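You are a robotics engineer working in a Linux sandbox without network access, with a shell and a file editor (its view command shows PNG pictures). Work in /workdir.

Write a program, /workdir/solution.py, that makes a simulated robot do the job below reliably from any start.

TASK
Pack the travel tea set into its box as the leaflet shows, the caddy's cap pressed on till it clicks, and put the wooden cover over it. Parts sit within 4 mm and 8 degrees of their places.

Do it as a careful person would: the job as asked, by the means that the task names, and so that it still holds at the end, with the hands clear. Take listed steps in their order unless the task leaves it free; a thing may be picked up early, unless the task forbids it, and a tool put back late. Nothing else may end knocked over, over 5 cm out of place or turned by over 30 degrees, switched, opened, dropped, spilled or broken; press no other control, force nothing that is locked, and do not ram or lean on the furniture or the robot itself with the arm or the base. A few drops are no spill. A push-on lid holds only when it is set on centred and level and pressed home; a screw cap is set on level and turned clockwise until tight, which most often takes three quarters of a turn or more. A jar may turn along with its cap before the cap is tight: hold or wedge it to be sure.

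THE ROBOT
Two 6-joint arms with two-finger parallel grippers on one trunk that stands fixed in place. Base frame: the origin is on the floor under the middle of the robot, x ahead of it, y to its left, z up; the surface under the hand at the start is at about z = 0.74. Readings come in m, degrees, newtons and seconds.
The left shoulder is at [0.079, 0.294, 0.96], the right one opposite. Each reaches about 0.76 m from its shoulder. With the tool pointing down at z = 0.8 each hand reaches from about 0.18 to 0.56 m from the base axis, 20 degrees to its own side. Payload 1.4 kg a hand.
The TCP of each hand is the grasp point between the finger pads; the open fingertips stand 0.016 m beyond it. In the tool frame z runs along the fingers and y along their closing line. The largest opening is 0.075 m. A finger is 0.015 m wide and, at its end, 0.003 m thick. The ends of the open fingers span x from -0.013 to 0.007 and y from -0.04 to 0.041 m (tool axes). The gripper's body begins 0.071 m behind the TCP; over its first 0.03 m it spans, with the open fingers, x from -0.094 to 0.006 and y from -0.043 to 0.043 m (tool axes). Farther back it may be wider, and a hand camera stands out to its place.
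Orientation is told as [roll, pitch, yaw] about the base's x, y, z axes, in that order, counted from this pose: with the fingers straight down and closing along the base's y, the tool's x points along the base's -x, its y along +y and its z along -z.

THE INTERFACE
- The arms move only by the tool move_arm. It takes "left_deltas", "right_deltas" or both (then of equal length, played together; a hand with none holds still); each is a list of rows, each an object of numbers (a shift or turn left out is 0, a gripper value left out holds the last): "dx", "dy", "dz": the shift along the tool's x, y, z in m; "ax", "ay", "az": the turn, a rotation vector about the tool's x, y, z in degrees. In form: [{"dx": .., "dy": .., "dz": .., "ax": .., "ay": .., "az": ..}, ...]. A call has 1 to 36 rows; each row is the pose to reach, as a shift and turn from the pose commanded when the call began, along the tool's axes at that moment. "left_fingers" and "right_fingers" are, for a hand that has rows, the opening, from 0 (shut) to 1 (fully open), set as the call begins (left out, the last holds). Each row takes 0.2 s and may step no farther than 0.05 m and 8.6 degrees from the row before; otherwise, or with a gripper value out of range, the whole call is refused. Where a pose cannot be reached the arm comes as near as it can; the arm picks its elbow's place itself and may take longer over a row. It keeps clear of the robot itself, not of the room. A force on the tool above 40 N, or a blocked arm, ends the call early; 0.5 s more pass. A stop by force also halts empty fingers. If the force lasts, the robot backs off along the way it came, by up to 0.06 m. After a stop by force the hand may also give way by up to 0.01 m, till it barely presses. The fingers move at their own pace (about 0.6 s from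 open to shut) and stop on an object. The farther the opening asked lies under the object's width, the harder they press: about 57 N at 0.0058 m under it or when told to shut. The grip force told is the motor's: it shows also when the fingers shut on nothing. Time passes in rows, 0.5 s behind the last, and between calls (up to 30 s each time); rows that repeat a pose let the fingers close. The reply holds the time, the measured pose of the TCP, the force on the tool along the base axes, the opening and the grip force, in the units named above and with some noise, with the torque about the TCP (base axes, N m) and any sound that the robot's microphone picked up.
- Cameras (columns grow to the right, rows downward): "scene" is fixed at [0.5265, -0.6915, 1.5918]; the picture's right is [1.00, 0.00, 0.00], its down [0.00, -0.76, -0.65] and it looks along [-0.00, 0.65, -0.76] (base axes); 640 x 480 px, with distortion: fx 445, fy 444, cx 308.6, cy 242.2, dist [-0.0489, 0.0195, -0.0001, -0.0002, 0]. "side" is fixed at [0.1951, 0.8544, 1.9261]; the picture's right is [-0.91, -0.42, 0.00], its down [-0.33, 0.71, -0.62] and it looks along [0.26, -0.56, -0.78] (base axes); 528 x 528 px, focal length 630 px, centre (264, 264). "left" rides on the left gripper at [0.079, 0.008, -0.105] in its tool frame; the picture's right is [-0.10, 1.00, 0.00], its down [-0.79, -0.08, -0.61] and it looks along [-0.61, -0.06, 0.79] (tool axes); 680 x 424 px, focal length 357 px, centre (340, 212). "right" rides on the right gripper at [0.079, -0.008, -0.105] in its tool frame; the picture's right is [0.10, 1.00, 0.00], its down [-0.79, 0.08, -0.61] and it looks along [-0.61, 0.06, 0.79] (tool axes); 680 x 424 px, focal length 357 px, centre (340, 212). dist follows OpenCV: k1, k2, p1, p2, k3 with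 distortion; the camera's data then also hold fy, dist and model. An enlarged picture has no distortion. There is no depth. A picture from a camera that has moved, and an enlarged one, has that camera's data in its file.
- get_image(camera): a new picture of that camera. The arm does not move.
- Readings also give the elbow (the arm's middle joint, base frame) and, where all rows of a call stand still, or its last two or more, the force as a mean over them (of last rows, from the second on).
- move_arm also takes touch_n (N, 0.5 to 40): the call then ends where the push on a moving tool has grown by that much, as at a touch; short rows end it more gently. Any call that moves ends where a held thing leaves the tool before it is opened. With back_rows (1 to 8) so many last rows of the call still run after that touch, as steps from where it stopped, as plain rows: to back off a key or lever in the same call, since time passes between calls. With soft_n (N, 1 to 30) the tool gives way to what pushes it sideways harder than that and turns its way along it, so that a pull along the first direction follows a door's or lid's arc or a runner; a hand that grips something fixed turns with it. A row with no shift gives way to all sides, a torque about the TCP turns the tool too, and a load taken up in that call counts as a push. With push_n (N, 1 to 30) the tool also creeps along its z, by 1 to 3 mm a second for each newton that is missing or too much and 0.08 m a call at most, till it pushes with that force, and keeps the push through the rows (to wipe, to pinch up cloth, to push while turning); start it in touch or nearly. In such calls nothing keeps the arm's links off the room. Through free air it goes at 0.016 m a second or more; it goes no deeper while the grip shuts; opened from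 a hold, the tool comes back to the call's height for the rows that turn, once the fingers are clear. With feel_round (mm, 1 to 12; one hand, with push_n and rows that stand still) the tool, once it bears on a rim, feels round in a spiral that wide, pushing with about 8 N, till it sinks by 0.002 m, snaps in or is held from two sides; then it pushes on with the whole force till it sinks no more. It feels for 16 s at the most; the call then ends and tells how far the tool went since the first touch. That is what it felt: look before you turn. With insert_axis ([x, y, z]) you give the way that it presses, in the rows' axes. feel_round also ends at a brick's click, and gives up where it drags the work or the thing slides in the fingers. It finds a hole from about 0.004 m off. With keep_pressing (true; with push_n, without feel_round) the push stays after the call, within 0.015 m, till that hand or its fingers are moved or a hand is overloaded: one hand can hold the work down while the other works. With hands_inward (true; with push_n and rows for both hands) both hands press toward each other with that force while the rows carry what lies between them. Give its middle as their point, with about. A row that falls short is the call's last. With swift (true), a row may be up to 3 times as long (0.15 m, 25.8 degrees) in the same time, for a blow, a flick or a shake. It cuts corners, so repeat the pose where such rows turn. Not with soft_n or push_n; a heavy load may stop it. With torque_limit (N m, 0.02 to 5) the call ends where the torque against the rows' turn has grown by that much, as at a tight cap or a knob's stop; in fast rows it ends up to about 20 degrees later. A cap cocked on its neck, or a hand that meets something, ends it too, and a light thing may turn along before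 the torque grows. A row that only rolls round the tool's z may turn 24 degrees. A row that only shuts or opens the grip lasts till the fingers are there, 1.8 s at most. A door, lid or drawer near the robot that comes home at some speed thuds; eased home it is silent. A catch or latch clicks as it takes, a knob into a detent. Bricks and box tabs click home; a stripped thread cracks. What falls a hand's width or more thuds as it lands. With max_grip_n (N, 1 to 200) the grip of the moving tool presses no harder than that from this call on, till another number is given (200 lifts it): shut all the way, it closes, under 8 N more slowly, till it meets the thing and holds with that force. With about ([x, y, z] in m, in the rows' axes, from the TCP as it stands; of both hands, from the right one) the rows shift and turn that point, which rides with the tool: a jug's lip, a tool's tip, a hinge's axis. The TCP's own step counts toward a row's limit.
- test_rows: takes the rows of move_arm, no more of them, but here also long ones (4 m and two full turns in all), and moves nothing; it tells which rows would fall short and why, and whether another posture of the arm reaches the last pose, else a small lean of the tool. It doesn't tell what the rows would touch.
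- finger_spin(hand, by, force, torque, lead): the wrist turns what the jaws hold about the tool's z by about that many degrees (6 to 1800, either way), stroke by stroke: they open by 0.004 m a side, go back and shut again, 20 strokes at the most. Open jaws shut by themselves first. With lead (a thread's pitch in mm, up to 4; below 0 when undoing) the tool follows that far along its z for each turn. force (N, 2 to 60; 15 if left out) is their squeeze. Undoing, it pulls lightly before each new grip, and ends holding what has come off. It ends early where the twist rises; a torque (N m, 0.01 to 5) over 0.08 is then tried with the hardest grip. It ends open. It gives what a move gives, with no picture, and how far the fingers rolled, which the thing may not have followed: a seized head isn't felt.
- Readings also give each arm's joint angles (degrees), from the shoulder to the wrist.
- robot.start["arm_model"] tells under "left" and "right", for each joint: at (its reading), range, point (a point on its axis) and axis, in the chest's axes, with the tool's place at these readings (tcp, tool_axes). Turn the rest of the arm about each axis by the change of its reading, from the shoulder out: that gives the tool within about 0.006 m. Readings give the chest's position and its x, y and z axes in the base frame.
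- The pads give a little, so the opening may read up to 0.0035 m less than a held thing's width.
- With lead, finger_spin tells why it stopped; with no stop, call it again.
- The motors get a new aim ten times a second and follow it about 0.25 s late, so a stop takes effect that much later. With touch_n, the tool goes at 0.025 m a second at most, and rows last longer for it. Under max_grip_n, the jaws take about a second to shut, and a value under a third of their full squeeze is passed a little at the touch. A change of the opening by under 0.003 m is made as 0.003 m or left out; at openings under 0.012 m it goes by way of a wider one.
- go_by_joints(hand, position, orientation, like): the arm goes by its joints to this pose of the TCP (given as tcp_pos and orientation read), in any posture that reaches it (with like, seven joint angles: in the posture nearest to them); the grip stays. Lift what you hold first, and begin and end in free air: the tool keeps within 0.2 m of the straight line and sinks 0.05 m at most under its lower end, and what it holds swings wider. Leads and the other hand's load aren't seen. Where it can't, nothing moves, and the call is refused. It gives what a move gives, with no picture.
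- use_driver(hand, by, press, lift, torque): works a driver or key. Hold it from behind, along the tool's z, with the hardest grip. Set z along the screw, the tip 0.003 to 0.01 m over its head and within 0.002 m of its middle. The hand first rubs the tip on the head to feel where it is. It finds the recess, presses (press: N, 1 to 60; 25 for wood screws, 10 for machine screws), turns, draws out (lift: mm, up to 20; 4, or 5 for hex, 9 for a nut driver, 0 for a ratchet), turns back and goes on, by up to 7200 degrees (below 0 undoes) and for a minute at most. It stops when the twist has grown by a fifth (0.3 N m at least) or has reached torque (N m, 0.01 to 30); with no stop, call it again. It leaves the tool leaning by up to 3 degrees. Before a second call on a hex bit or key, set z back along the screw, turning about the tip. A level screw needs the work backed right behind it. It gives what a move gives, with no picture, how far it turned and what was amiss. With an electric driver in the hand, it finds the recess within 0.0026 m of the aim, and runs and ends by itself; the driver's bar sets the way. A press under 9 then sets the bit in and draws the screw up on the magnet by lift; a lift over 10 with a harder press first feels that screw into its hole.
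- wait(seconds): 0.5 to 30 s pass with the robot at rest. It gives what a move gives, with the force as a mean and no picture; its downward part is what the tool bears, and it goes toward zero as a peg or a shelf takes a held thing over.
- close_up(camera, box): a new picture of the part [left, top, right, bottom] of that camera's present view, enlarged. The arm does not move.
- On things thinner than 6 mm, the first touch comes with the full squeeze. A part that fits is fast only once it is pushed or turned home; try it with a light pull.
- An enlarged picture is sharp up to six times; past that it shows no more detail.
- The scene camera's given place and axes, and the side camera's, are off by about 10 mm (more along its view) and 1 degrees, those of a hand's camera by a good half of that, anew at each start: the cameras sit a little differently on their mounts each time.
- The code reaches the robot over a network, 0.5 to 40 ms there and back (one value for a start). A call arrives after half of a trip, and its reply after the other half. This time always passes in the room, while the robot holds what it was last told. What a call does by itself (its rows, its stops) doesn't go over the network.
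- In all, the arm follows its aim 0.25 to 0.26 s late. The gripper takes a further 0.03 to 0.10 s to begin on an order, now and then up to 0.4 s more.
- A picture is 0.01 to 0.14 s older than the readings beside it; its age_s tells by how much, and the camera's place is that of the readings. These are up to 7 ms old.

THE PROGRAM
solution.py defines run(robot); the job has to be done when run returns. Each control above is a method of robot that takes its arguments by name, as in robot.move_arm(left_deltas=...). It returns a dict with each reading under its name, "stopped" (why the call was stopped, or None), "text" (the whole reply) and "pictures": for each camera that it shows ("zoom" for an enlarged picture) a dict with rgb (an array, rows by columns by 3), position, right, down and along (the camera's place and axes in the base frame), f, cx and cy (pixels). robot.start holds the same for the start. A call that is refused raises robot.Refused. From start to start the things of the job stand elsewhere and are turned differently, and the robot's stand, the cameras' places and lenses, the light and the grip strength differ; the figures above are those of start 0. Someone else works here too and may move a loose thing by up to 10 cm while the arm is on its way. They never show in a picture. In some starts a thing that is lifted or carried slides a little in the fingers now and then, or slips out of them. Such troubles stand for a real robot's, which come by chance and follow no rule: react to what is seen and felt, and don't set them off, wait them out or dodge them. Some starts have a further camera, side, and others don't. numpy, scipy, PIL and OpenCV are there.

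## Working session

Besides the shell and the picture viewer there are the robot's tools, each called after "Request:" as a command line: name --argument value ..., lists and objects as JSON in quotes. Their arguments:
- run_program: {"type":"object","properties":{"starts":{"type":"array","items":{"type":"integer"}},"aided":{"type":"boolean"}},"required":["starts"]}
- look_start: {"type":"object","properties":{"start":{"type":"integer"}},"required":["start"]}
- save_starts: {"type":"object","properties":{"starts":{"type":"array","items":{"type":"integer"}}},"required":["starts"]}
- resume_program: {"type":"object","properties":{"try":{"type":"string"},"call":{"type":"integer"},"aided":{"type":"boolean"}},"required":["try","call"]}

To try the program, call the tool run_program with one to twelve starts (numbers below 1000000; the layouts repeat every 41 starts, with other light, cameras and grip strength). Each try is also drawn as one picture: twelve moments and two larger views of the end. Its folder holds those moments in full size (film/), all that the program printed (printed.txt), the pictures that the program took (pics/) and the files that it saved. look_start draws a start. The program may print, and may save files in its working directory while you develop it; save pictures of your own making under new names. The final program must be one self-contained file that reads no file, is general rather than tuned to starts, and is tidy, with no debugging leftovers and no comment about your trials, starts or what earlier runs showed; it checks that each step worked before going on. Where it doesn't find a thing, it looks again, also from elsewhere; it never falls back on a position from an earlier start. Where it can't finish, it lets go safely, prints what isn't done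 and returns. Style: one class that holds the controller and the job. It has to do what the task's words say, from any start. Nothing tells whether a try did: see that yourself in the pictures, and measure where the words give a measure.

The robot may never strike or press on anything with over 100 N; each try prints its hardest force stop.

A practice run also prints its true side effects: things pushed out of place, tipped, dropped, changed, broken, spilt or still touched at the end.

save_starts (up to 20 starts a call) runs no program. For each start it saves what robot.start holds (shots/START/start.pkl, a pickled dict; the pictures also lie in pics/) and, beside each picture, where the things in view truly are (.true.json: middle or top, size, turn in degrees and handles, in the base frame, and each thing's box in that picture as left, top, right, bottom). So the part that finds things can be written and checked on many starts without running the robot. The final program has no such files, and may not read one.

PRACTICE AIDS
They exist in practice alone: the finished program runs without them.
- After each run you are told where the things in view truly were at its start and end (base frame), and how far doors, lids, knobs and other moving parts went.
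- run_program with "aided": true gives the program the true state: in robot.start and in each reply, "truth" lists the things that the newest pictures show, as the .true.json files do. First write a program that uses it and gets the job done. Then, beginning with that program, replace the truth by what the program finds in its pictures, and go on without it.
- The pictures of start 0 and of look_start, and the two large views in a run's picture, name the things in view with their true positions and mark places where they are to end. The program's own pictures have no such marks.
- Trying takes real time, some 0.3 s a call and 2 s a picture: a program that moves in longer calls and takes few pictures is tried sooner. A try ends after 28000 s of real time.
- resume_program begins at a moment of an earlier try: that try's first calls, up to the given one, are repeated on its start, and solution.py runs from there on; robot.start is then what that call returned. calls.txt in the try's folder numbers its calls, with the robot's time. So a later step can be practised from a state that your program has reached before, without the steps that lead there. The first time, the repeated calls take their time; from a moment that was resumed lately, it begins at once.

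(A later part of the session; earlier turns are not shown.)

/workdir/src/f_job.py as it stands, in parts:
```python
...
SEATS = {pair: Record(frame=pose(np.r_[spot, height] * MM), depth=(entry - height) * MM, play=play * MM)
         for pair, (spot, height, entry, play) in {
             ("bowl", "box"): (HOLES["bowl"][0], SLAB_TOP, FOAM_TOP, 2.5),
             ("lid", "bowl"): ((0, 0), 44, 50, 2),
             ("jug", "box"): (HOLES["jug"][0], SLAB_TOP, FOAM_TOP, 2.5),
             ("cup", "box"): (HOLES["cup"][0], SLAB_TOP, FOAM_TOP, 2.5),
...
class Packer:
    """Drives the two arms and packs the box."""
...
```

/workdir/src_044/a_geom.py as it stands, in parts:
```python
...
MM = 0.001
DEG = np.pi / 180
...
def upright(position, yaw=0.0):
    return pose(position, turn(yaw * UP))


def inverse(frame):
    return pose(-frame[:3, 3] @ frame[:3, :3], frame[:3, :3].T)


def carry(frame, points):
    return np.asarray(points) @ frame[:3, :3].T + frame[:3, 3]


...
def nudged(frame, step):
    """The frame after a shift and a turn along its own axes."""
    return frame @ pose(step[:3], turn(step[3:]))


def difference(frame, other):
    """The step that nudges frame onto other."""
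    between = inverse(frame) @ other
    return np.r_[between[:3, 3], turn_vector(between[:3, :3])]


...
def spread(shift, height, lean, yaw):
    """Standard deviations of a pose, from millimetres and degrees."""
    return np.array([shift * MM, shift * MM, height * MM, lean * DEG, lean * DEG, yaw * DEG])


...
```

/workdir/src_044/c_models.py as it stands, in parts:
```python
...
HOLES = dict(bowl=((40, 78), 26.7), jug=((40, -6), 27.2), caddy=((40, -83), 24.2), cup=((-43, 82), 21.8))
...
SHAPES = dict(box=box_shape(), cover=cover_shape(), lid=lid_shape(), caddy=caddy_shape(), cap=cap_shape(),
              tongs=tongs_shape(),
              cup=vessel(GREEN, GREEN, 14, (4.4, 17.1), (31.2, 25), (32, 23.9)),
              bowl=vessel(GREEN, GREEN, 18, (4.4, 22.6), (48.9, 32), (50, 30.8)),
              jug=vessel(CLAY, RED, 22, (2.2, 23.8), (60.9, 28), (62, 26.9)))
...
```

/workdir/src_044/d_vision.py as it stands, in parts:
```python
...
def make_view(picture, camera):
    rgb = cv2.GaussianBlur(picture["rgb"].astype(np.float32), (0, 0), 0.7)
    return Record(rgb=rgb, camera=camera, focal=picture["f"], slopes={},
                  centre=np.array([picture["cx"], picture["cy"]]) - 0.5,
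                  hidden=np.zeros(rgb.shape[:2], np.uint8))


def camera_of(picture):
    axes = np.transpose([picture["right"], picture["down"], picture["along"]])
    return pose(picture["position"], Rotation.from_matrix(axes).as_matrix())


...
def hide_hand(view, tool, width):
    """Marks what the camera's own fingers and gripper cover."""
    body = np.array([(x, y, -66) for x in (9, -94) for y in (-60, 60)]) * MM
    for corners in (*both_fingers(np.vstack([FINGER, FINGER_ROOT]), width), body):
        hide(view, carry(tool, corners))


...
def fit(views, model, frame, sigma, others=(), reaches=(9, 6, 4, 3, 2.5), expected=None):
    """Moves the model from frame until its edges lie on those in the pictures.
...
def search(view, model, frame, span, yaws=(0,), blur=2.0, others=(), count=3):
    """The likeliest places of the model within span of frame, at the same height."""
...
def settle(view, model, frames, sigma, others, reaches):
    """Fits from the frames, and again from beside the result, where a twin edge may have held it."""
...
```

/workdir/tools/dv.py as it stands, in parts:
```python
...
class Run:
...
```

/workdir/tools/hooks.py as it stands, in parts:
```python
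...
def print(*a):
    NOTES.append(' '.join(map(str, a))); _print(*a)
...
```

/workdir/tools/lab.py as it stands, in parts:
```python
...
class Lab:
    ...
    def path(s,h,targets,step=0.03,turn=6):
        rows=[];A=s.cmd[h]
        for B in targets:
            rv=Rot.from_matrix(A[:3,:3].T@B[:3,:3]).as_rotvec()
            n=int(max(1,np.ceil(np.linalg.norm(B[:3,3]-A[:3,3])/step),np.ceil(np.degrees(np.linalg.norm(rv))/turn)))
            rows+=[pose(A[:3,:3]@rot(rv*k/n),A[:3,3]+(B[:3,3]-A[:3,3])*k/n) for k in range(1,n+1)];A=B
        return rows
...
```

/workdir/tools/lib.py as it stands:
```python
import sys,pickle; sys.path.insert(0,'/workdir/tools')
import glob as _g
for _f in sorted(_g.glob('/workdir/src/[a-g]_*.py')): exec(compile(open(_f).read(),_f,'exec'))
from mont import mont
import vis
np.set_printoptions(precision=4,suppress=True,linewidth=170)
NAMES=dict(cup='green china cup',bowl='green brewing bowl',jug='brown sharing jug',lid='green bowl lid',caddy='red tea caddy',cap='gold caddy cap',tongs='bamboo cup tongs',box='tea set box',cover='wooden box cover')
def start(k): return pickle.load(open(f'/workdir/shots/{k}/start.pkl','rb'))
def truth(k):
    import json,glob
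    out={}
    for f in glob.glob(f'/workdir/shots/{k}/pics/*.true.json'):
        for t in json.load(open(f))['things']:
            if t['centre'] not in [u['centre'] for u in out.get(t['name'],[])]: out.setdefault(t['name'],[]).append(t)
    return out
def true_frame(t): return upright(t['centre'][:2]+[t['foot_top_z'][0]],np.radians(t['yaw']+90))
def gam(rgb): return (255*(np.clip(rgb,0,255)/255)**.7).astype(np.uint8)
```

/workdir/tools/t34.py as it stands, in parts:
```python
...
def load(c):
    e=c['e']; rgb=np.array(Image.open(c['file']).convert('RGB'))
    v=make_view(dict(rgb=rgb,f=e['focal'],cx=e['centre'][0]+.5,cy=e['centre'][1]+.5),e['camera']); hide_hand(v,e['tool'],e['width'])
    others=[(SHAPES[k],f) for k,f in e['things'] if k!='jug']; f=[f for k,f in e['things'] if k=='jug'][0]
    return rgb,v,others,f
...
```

```bash
cd /workdir/tools; cat > t39.py <<'E'
from dv import *
import re
rows={}
for d in sorted(glob.glob('/workdir/runs/03[01]_*')+glob.glob('/workdir/runs/029_*')+glob.glob('/workdir/runs/042_*')):
    if not os.path.exists(d+'/notes.txt'): continue
    s=open(d+'/notes.txt').read()
    if 'seated cover' not in s: continue
    R=Run(os.path.basename(d)); level=0
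    for m in re.finditer(r'miss \[([^\]]*)\][^\n]*\n\[\d+\] placed calls \d+\n\[(\d+)\] seated (\w+) True \[([^\]]*)\]',s):
        kind=m.group(3)
        if kind not in('cup','lid','bowl','jug'): continue
        last=np.array(list(map(float,m.group(1).split())))[:2]; n=int(m.group(2))
        e=[R.views[k] for k in sorted(R.views) if k>n][0]
        fs=sorted([carry(inverse(e['box']),f[:3,3])/MM for k,f in e['things'] if k==kind],key=lambda p:(np.linalg.norm(p[:2]-HOLES[dict(lid='bowl').get(kind,kind)][0])<10,p[2]))
        off=fs[-1][:2]-HOLES[dict(lid='bowl').get(kind,kind)][0]; key=kind+(str(round((fs[-1][2]-12)/10)) if kind=='cup' else '')
        rows.setdefault(key,[]).append([*last,*off])
for k,v in rows.items():
    v=np.array(v); a,b=np.linalg.norm(v[:,:2],axis=1),np.linalg.norm(v[:,2:],axis=1)
    print(k,len(v),'before release',np.percentile(a,[50,90,100]).round(1),'mean',v[:,:2].mean(0).round(1),'| after, from hole',np.percentile(b,[50,90,100]).round(1),'mean',v[:,2:].mean(0).round(1),'corr',np.corrcoef(v[:,0],v[:,2])[0,1].round(2),np.corrcoef(v[:,1],v[:,3])[0,1].round(2))
E
python t39.py; cat > t40.py <<'E'
from dv import *
import json
d='/workdir/runs/044_start12564/pics/'
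guess=upright((0.511,-0.118,0.74),-3*DEG)
for f in sorted(glob.glob(d+'*_left.png'))[-42:]+sorted(glob.glob(d+'*_right.png'))[-8:]:
    j=json.load(open(f[:-4]+'.json')); j['rgb']=np.array(Image.open(f).convert('RGB')); c=camera_of(j)
    if np.linalg.norm(c[:2,3]-guess[:2,3])>0.3: continue
    v=make_view(j,c); hide_hand(v,c@inverse(Packer(Record(start=start(18))).arms['right' in f].told_mount),0.06)
    def around(b): return [(SHAPES['cup'],b@upright(np.r_[-43,82,12+10*k]*MM)) for k in range(4)]+[(SHAPES[k],b@SEATS[k,'box'].frame) for k in('bowl','jug')]
    if int(os.path.basename(f)[:3])<255: continue
    ps=search(v,SHAPES['box'],guess,0.05,np.arange(-9,10,3)*DEG,4.0,count=3)
    m=max((fit([v],SHAPES['box'],p,spread(30,30,5,8),around(p),(24,18,14,10,7,5,4,3,2.5)) for p in [guess,*ps]),key=support)
    m=max((fit([v],SHAPES['box'],nudged(m.frame,np.array([0,0,0,x,y,0])*DEG),spread(30,30,5,8),around(m.frame),(14,9,6,4,3,2.5)) for x in(-3,0,3) for y in(-3,0,3)),key=support)
    if m.quality<0.7: continue
    top=m.frame@upright(np.r_[-43,82,42]*MM); k=settle(v,SHAPES['cup'],[top],spread(3,0.4,1,0.01),around(m.frame)[4:],(14,9,6,4,3,2.5))
    print(os.path.basename(f),f'box q{m.quality:.2f} cup q{k.quality:.2f} s{k.seen:.2f}',(difference(top,k.frame)[:3]/MM).round(1))
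E
python t40.py
```

```text
bowl 33 before release [1.2 2.8 3.5] mean [0.  0.1] | after, from hole [1.2 2.4 3.1] mean [-0.   0.2] corr 0.8 -0.19
lid 33 before release [0.8 1.2 3.9] mean [ 0.6 -0.1] | after, from hole [1.2 2.5 3.6] mean [ 0.3 -0. ] corr 0.25 0.27
jug 33 before release [1.  2.6 5. ] mean [ 0.6 -0.4] | after, from hole [1.3 2.5 2.8] mean [-0.6  0.2] corr 0.9 0.1
cup0 33 before release [1.3 2.4 2.6] mean [ 0. -0.] | after, from hole [1.3 2.1 2.6] mean [ 0.3 -0.3] corr 0.97 0.94
cup1 33 before release [1.1 2.4 3.1] mean [ 0.4 -0. ] | after, from hole [1.4 2.2 2.8] mean [ 0.4 -0.3] corr 0.27 0.24
cup2 33 before release [1.4 2.1 4.2] mean [0.7 0.1] | after, from hole [1.2 2.1 3. ] mean [ 0.3 -0.2] corr 0.19 -0.1
cup3 33 before release [1.2 2.6 3.9] mean [ 0.4 -0. ] | after, from hole [1.3 2.4 2.7] mean [ 0.4 -0.1] corr 0.46 -0.02
257_left.png box q0.92 cup q0.23 s1.00 [-0.4 -0.6  0.1]
268_left.png box q0.81 cup q0.47 s1.00 [-3.5  3.9 -0.3]
270_left.png box q0.81 cup q0.38 s1.00 [ 1.   0.9 -0.1]
273_left.png box q0.85 cup q0.39 s0.91 [2.1 0.4 0.1]
276_left.png box q0.90 cup q0.60 s1.00 [2.6 1.6 0.1]
352_left.png box q0.81 cup q0.55 s1.00 [2.2 1.6 0.2]
353_left.png box q0.82 cup q0.54 s1.00 [2.2 1.5 0.2]
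357_left.png box q0.87 cup q0.61 s1.00 [1.6 2.1 0.5]
349_right.png box q0.84 cup q0.46 s0.39 [ 1.3 -0.8  0.1]
```

```bash
cd /workdir && cmp solution.py /tmp/clean_044.py && echo same && wc -l solution.py && grep -nE "truth|pickle|open\(|np\.load|imread|imwrite" solution.py; ls -d */044* 044* 2>/dev/null | head -20; cat tools/sheet.py; python tools/sheet.py 044_start12750 /tmp/a.png 4 297 299 301 313
```

```text
same
1696 solution.py
runs/044_start12337
runs/044_start12356
runs/044_start12393
runs/044_start12433
runs/044_start12471
runs/044_start12513
runs/044_start12564
runs/044_start12624
runs/044_start12629
runs/044_start12702
runs/044_start12750
runs/044_start12777
import sys,glob,os
from PIL import Image, ImageDraw
d=f'/workdir/runs/{sys.argv[1]}/pics/'; out=sys.argv[2]; cols=int(sys.argv[3]); w=1530//cols; h=w*424//680
fs=[glob.glob(d+f'{int(n):03d}_*.png')[0] for n in sys.argv[4:]]
W=Image.new('RGB',(cols*w,h*((len(fs)+cols-1)//cols)))
for k,f in enumerate(fs):
    i=Image.open(f).convert('RGB').resize((w,h)); ImageDraw.Draw(i).text((4,4),os.path.basename(f),fill=(255,255,0)); W.paste(i,((k%cols)*w,(k//cols)*h))
W.save(out)
```

```bash
cd /workdir && d=$(find . -maxdepth 3 -type d -name "044_start12624" | head -1); echo $d; cat $d/printed.txt; sed -n 205,240p $d/calls.txt | cut -c1-220; ls $d/pics | grep png | awk -F_ '$1>=205 && $1<=245' | tr '\n' ' '
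```

```text
./runs/044_start12624
Trying again, as the right arm stopped: stopped in row 8 (right hand): the held thing left the tool; the commanded pose is now the measured one.
205 400.9 s move_arm
206 400.9 s get_image
207 403.1 s move_arm
208 404.6 s move_arm
209 404.6 s get_image
210 406.8 s move_arm
211 408.9 s move_arm
212 408.9 s get_image
213 415.9 s move_arm
214 419.5 s move_arm
215 419.5 s get_image
216 422.0 s move_arm
217 422.0 s get_image
218 425.1 s move_arm
219 426.6 s move_arm
220 428.5 s move_arm
221 428.5 s get_image
222 431.4 s move_arm
223 432.1 s go_by_joints
224 434.3 s move_arm
225 437.6 s move_arm
226 437.6 s get_image
227 440.5 s move_arm
228 440.6 s get_image
229 441.1 s close_up
230 444.9 s move_arm
231 444.9 s get_image
232 447.4 s move_arm
233 447.4 s get_image
234 450.5 s move_arm
235 451.9 s move_arm
236 453.8 s move_arm
237 453.8 s get_image
238 457.8 s move_arm
239 457.8 s get_image
240 461.1 s move_arm
207_right.png 211_left.png 213_left.png 217_left.png 219_left.png 222_left.png 225_left.png 228_left.png 230_left.png 232_left.png 237_left.png 239_left.png 241_left.png 244_left.png 
```

View /tmp/a.png

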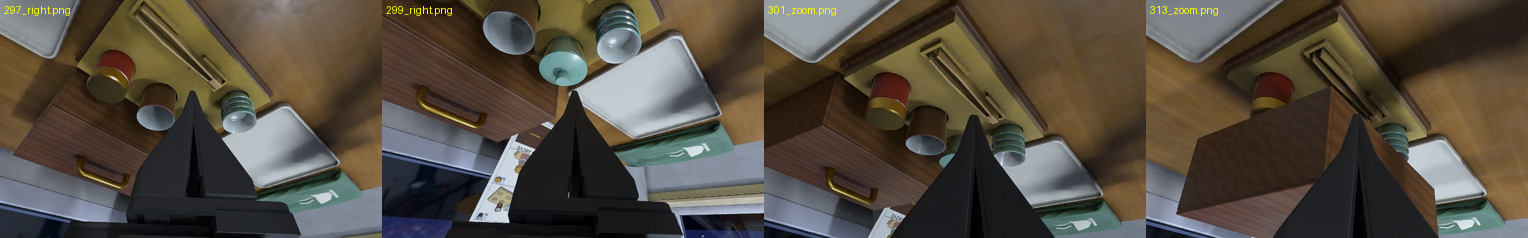

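```bash
cd /workdir && ls runs/044_start12624/pics | grep png | tr '\n' ' '; echo; ls runs/044_start12624 runs/044_start12624/film; echo; ls runs/044_start12750/pics | grep png | tail -25 | tr '\n' ' '; echo; for d in runs/044_*; do echo "== $d"; cat $d/printed.txt; done
```

```text
000_left.png 000_right.png 000_scene.png 000_side.png 005_left.png 008_left.png 010_left.png 013_left.png 015_left.png 018_left.png 020_left.png 024_right.png 027_right.png 029_right.png 032_right.png 034_right.png 037_right.png 039_right.png 042_right.png 045_right.png 046_zoom.png 048_zoom.png 049_zoom.png 050_zoom.png 051_zoom.png 052_zoom.png 056_left.png 057_zoom.png 058_zoom.png 059_zoom.png 060_zoom.png 061_zoom.png 065_right.png 069_left.png 070_zoom.png 074_right.png 077_right.png 081_right.png 084_right.png 086_right.png 090_right.png 093_right.png 097_left.png 099_left.png 104_left.png 107_left.png 109_left.png 111_left.png 114_left.png 116_left.png 118_left.png 122_left.png 124_left.png 125_zoom.png 128_left.png 130_left.png 134_left.png 144_right.png 147_right.png 151_right.png 153_right.png 156_right.png 159_right.png 163_right.png 164_zoom.png 165_right.png 169_left.png 171_left.png 175_left.png 178_left.png 180_left.png 183_left.png 186_left.png 190_right.png 192_right.png 196_right.png 199_right.png 201_right.png 204_right.png 207_right.png 211_left.png 213_left.png 217_left.png 219_left.png 222_left.png 225_left.png 228_left.png 230_left.png 232_left.png 237_left.png 239_left.png 241_left.png 244_left.png 248_left.png 251_right.png 253_right.png 257_right.png 263_right.png 265_right.png 266_zoom.png 268_right.png 270_right.png 274_right.png 277_right.png 279_right.png 282_right.png 285_right.png 287_right.png 289_right.png 294_right.png 296_right.png 298_right.png 300_right.png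 303_right.png 308_right.png 311_right.png 313_right.png 317_right.png 319_right.png 321_right.png 323_right.png 326_right.png 330_left.png 331_left.png 333_left.png 335_left.png 337_zoom.png 339_right.png 341_right.png 347_right.png 349_zoom.png 351_zoom.png 353_zoom.png 358_zoom.png 
runs/044_start12624:
calls.txt
film
film.png
pics
printed.txt
solution.py

runs/044_start12624/film:
00_0s.png
01_30s.png
02_61s.png
03_89s.png
04_117s.png
05_158s.png
06_201s.png
07_252s.png
08_327s.png
09_409s.png
10_511s.png
11_613s.png

258_right.png 260_right.png 263_right.png 265_right.png 268_right.png 273_right.png 275_right.png 278_right.png 282_right.png 284_right.png 286_right.png 288_right.png 291_right.png 294_right.png 296_right.png 297_right.png 299_right.png 301_zoom.png 303_left.png 305_left.png 311_left.png 313_zoom.png 315_zoom.png 317_zoom.png 322_zoom.png 
== runs/044_start12337
Trying again, as the cap isn't where it was.
== runs/044_start12356
Trying again, as the tongs have turned in the fingers.
== runs/044_start12393
Trying again, as the cup isn't where it was.
== runs/044_start12433
Trying again, as the cap isn't where it was.
== runs/044_start12471
== runs/044_start12513
== runs/044_start12564
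Trying again, as the jug isn't where it was.
== runs/044_start12624
Trying again, as the right arm stopped: stopped in row 8 (right hand): the held thing left the tool; the commanded pose is now the measured one.
== runs/044_start12629
== runs/044_start12702
Trying again, as the cup isn't gripped.
Trying again, as the cup isn't where it was.
== runs/044_start12750
== runs/044_start12777
Trying again, as the cup isn't where it was.
```

```bash
cd /workdir && grep -n "go_by_joints" runs/044_start12624/calls.txt | tr '\n' ';'; echo; python tools/sheet.py 044_start12624 /tmp/b.png 4 190 192 196 199 201 204 207 211 213 217 219 222 225 228 230 232 237 239 241 244 248 251 253 257 263 265 266 268 270 274 277 279
```

```text
223:223 432.1 s go_by_joints;
```

View /tmp/b.png

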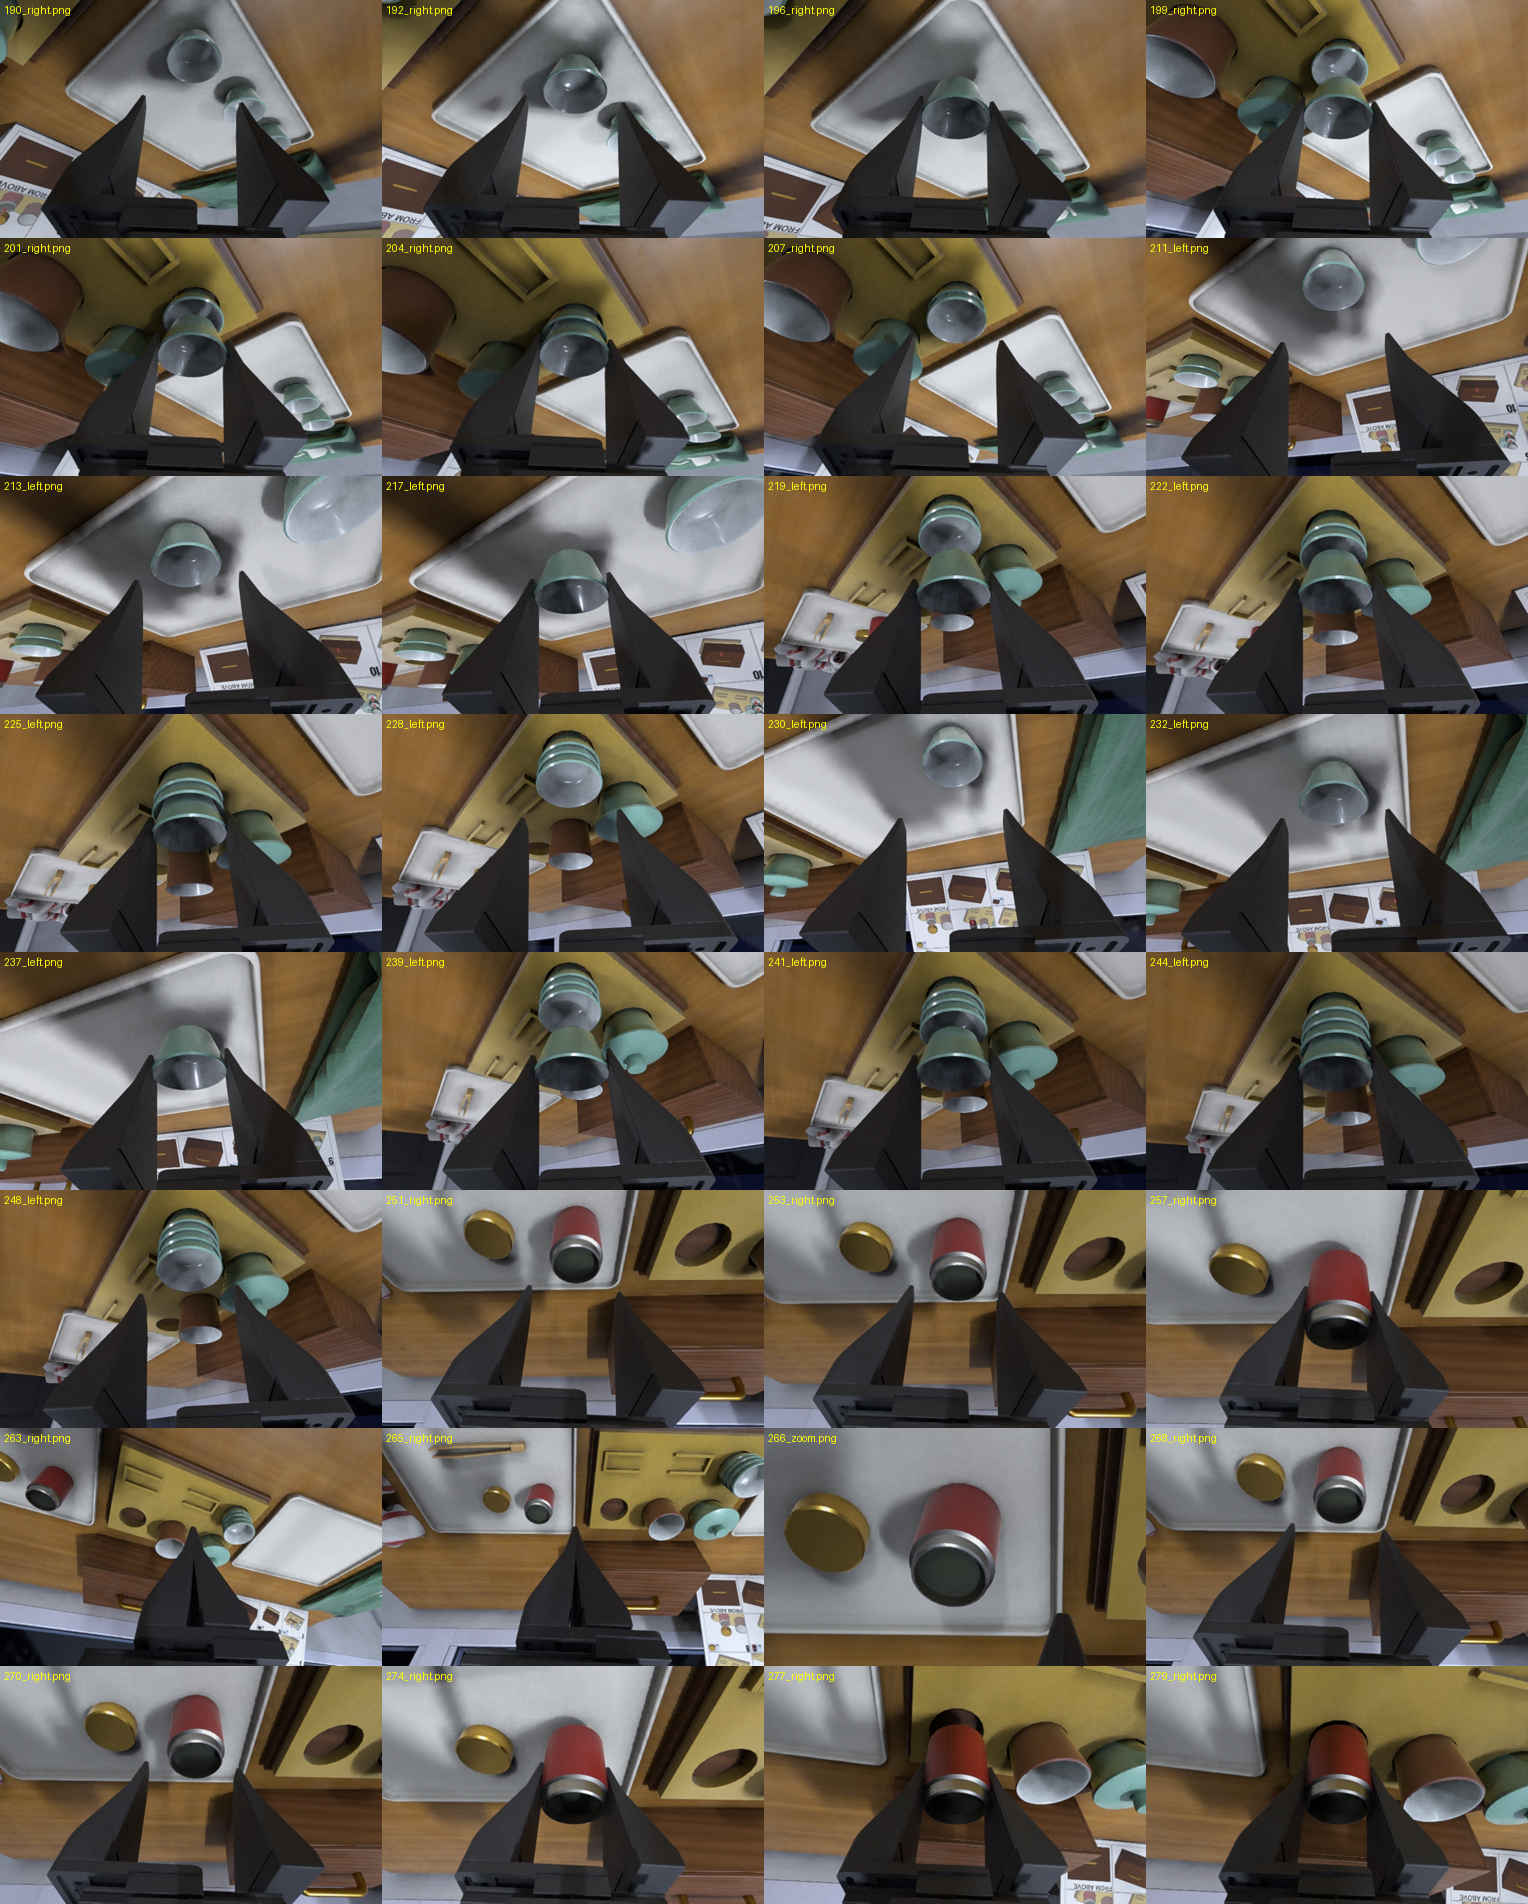

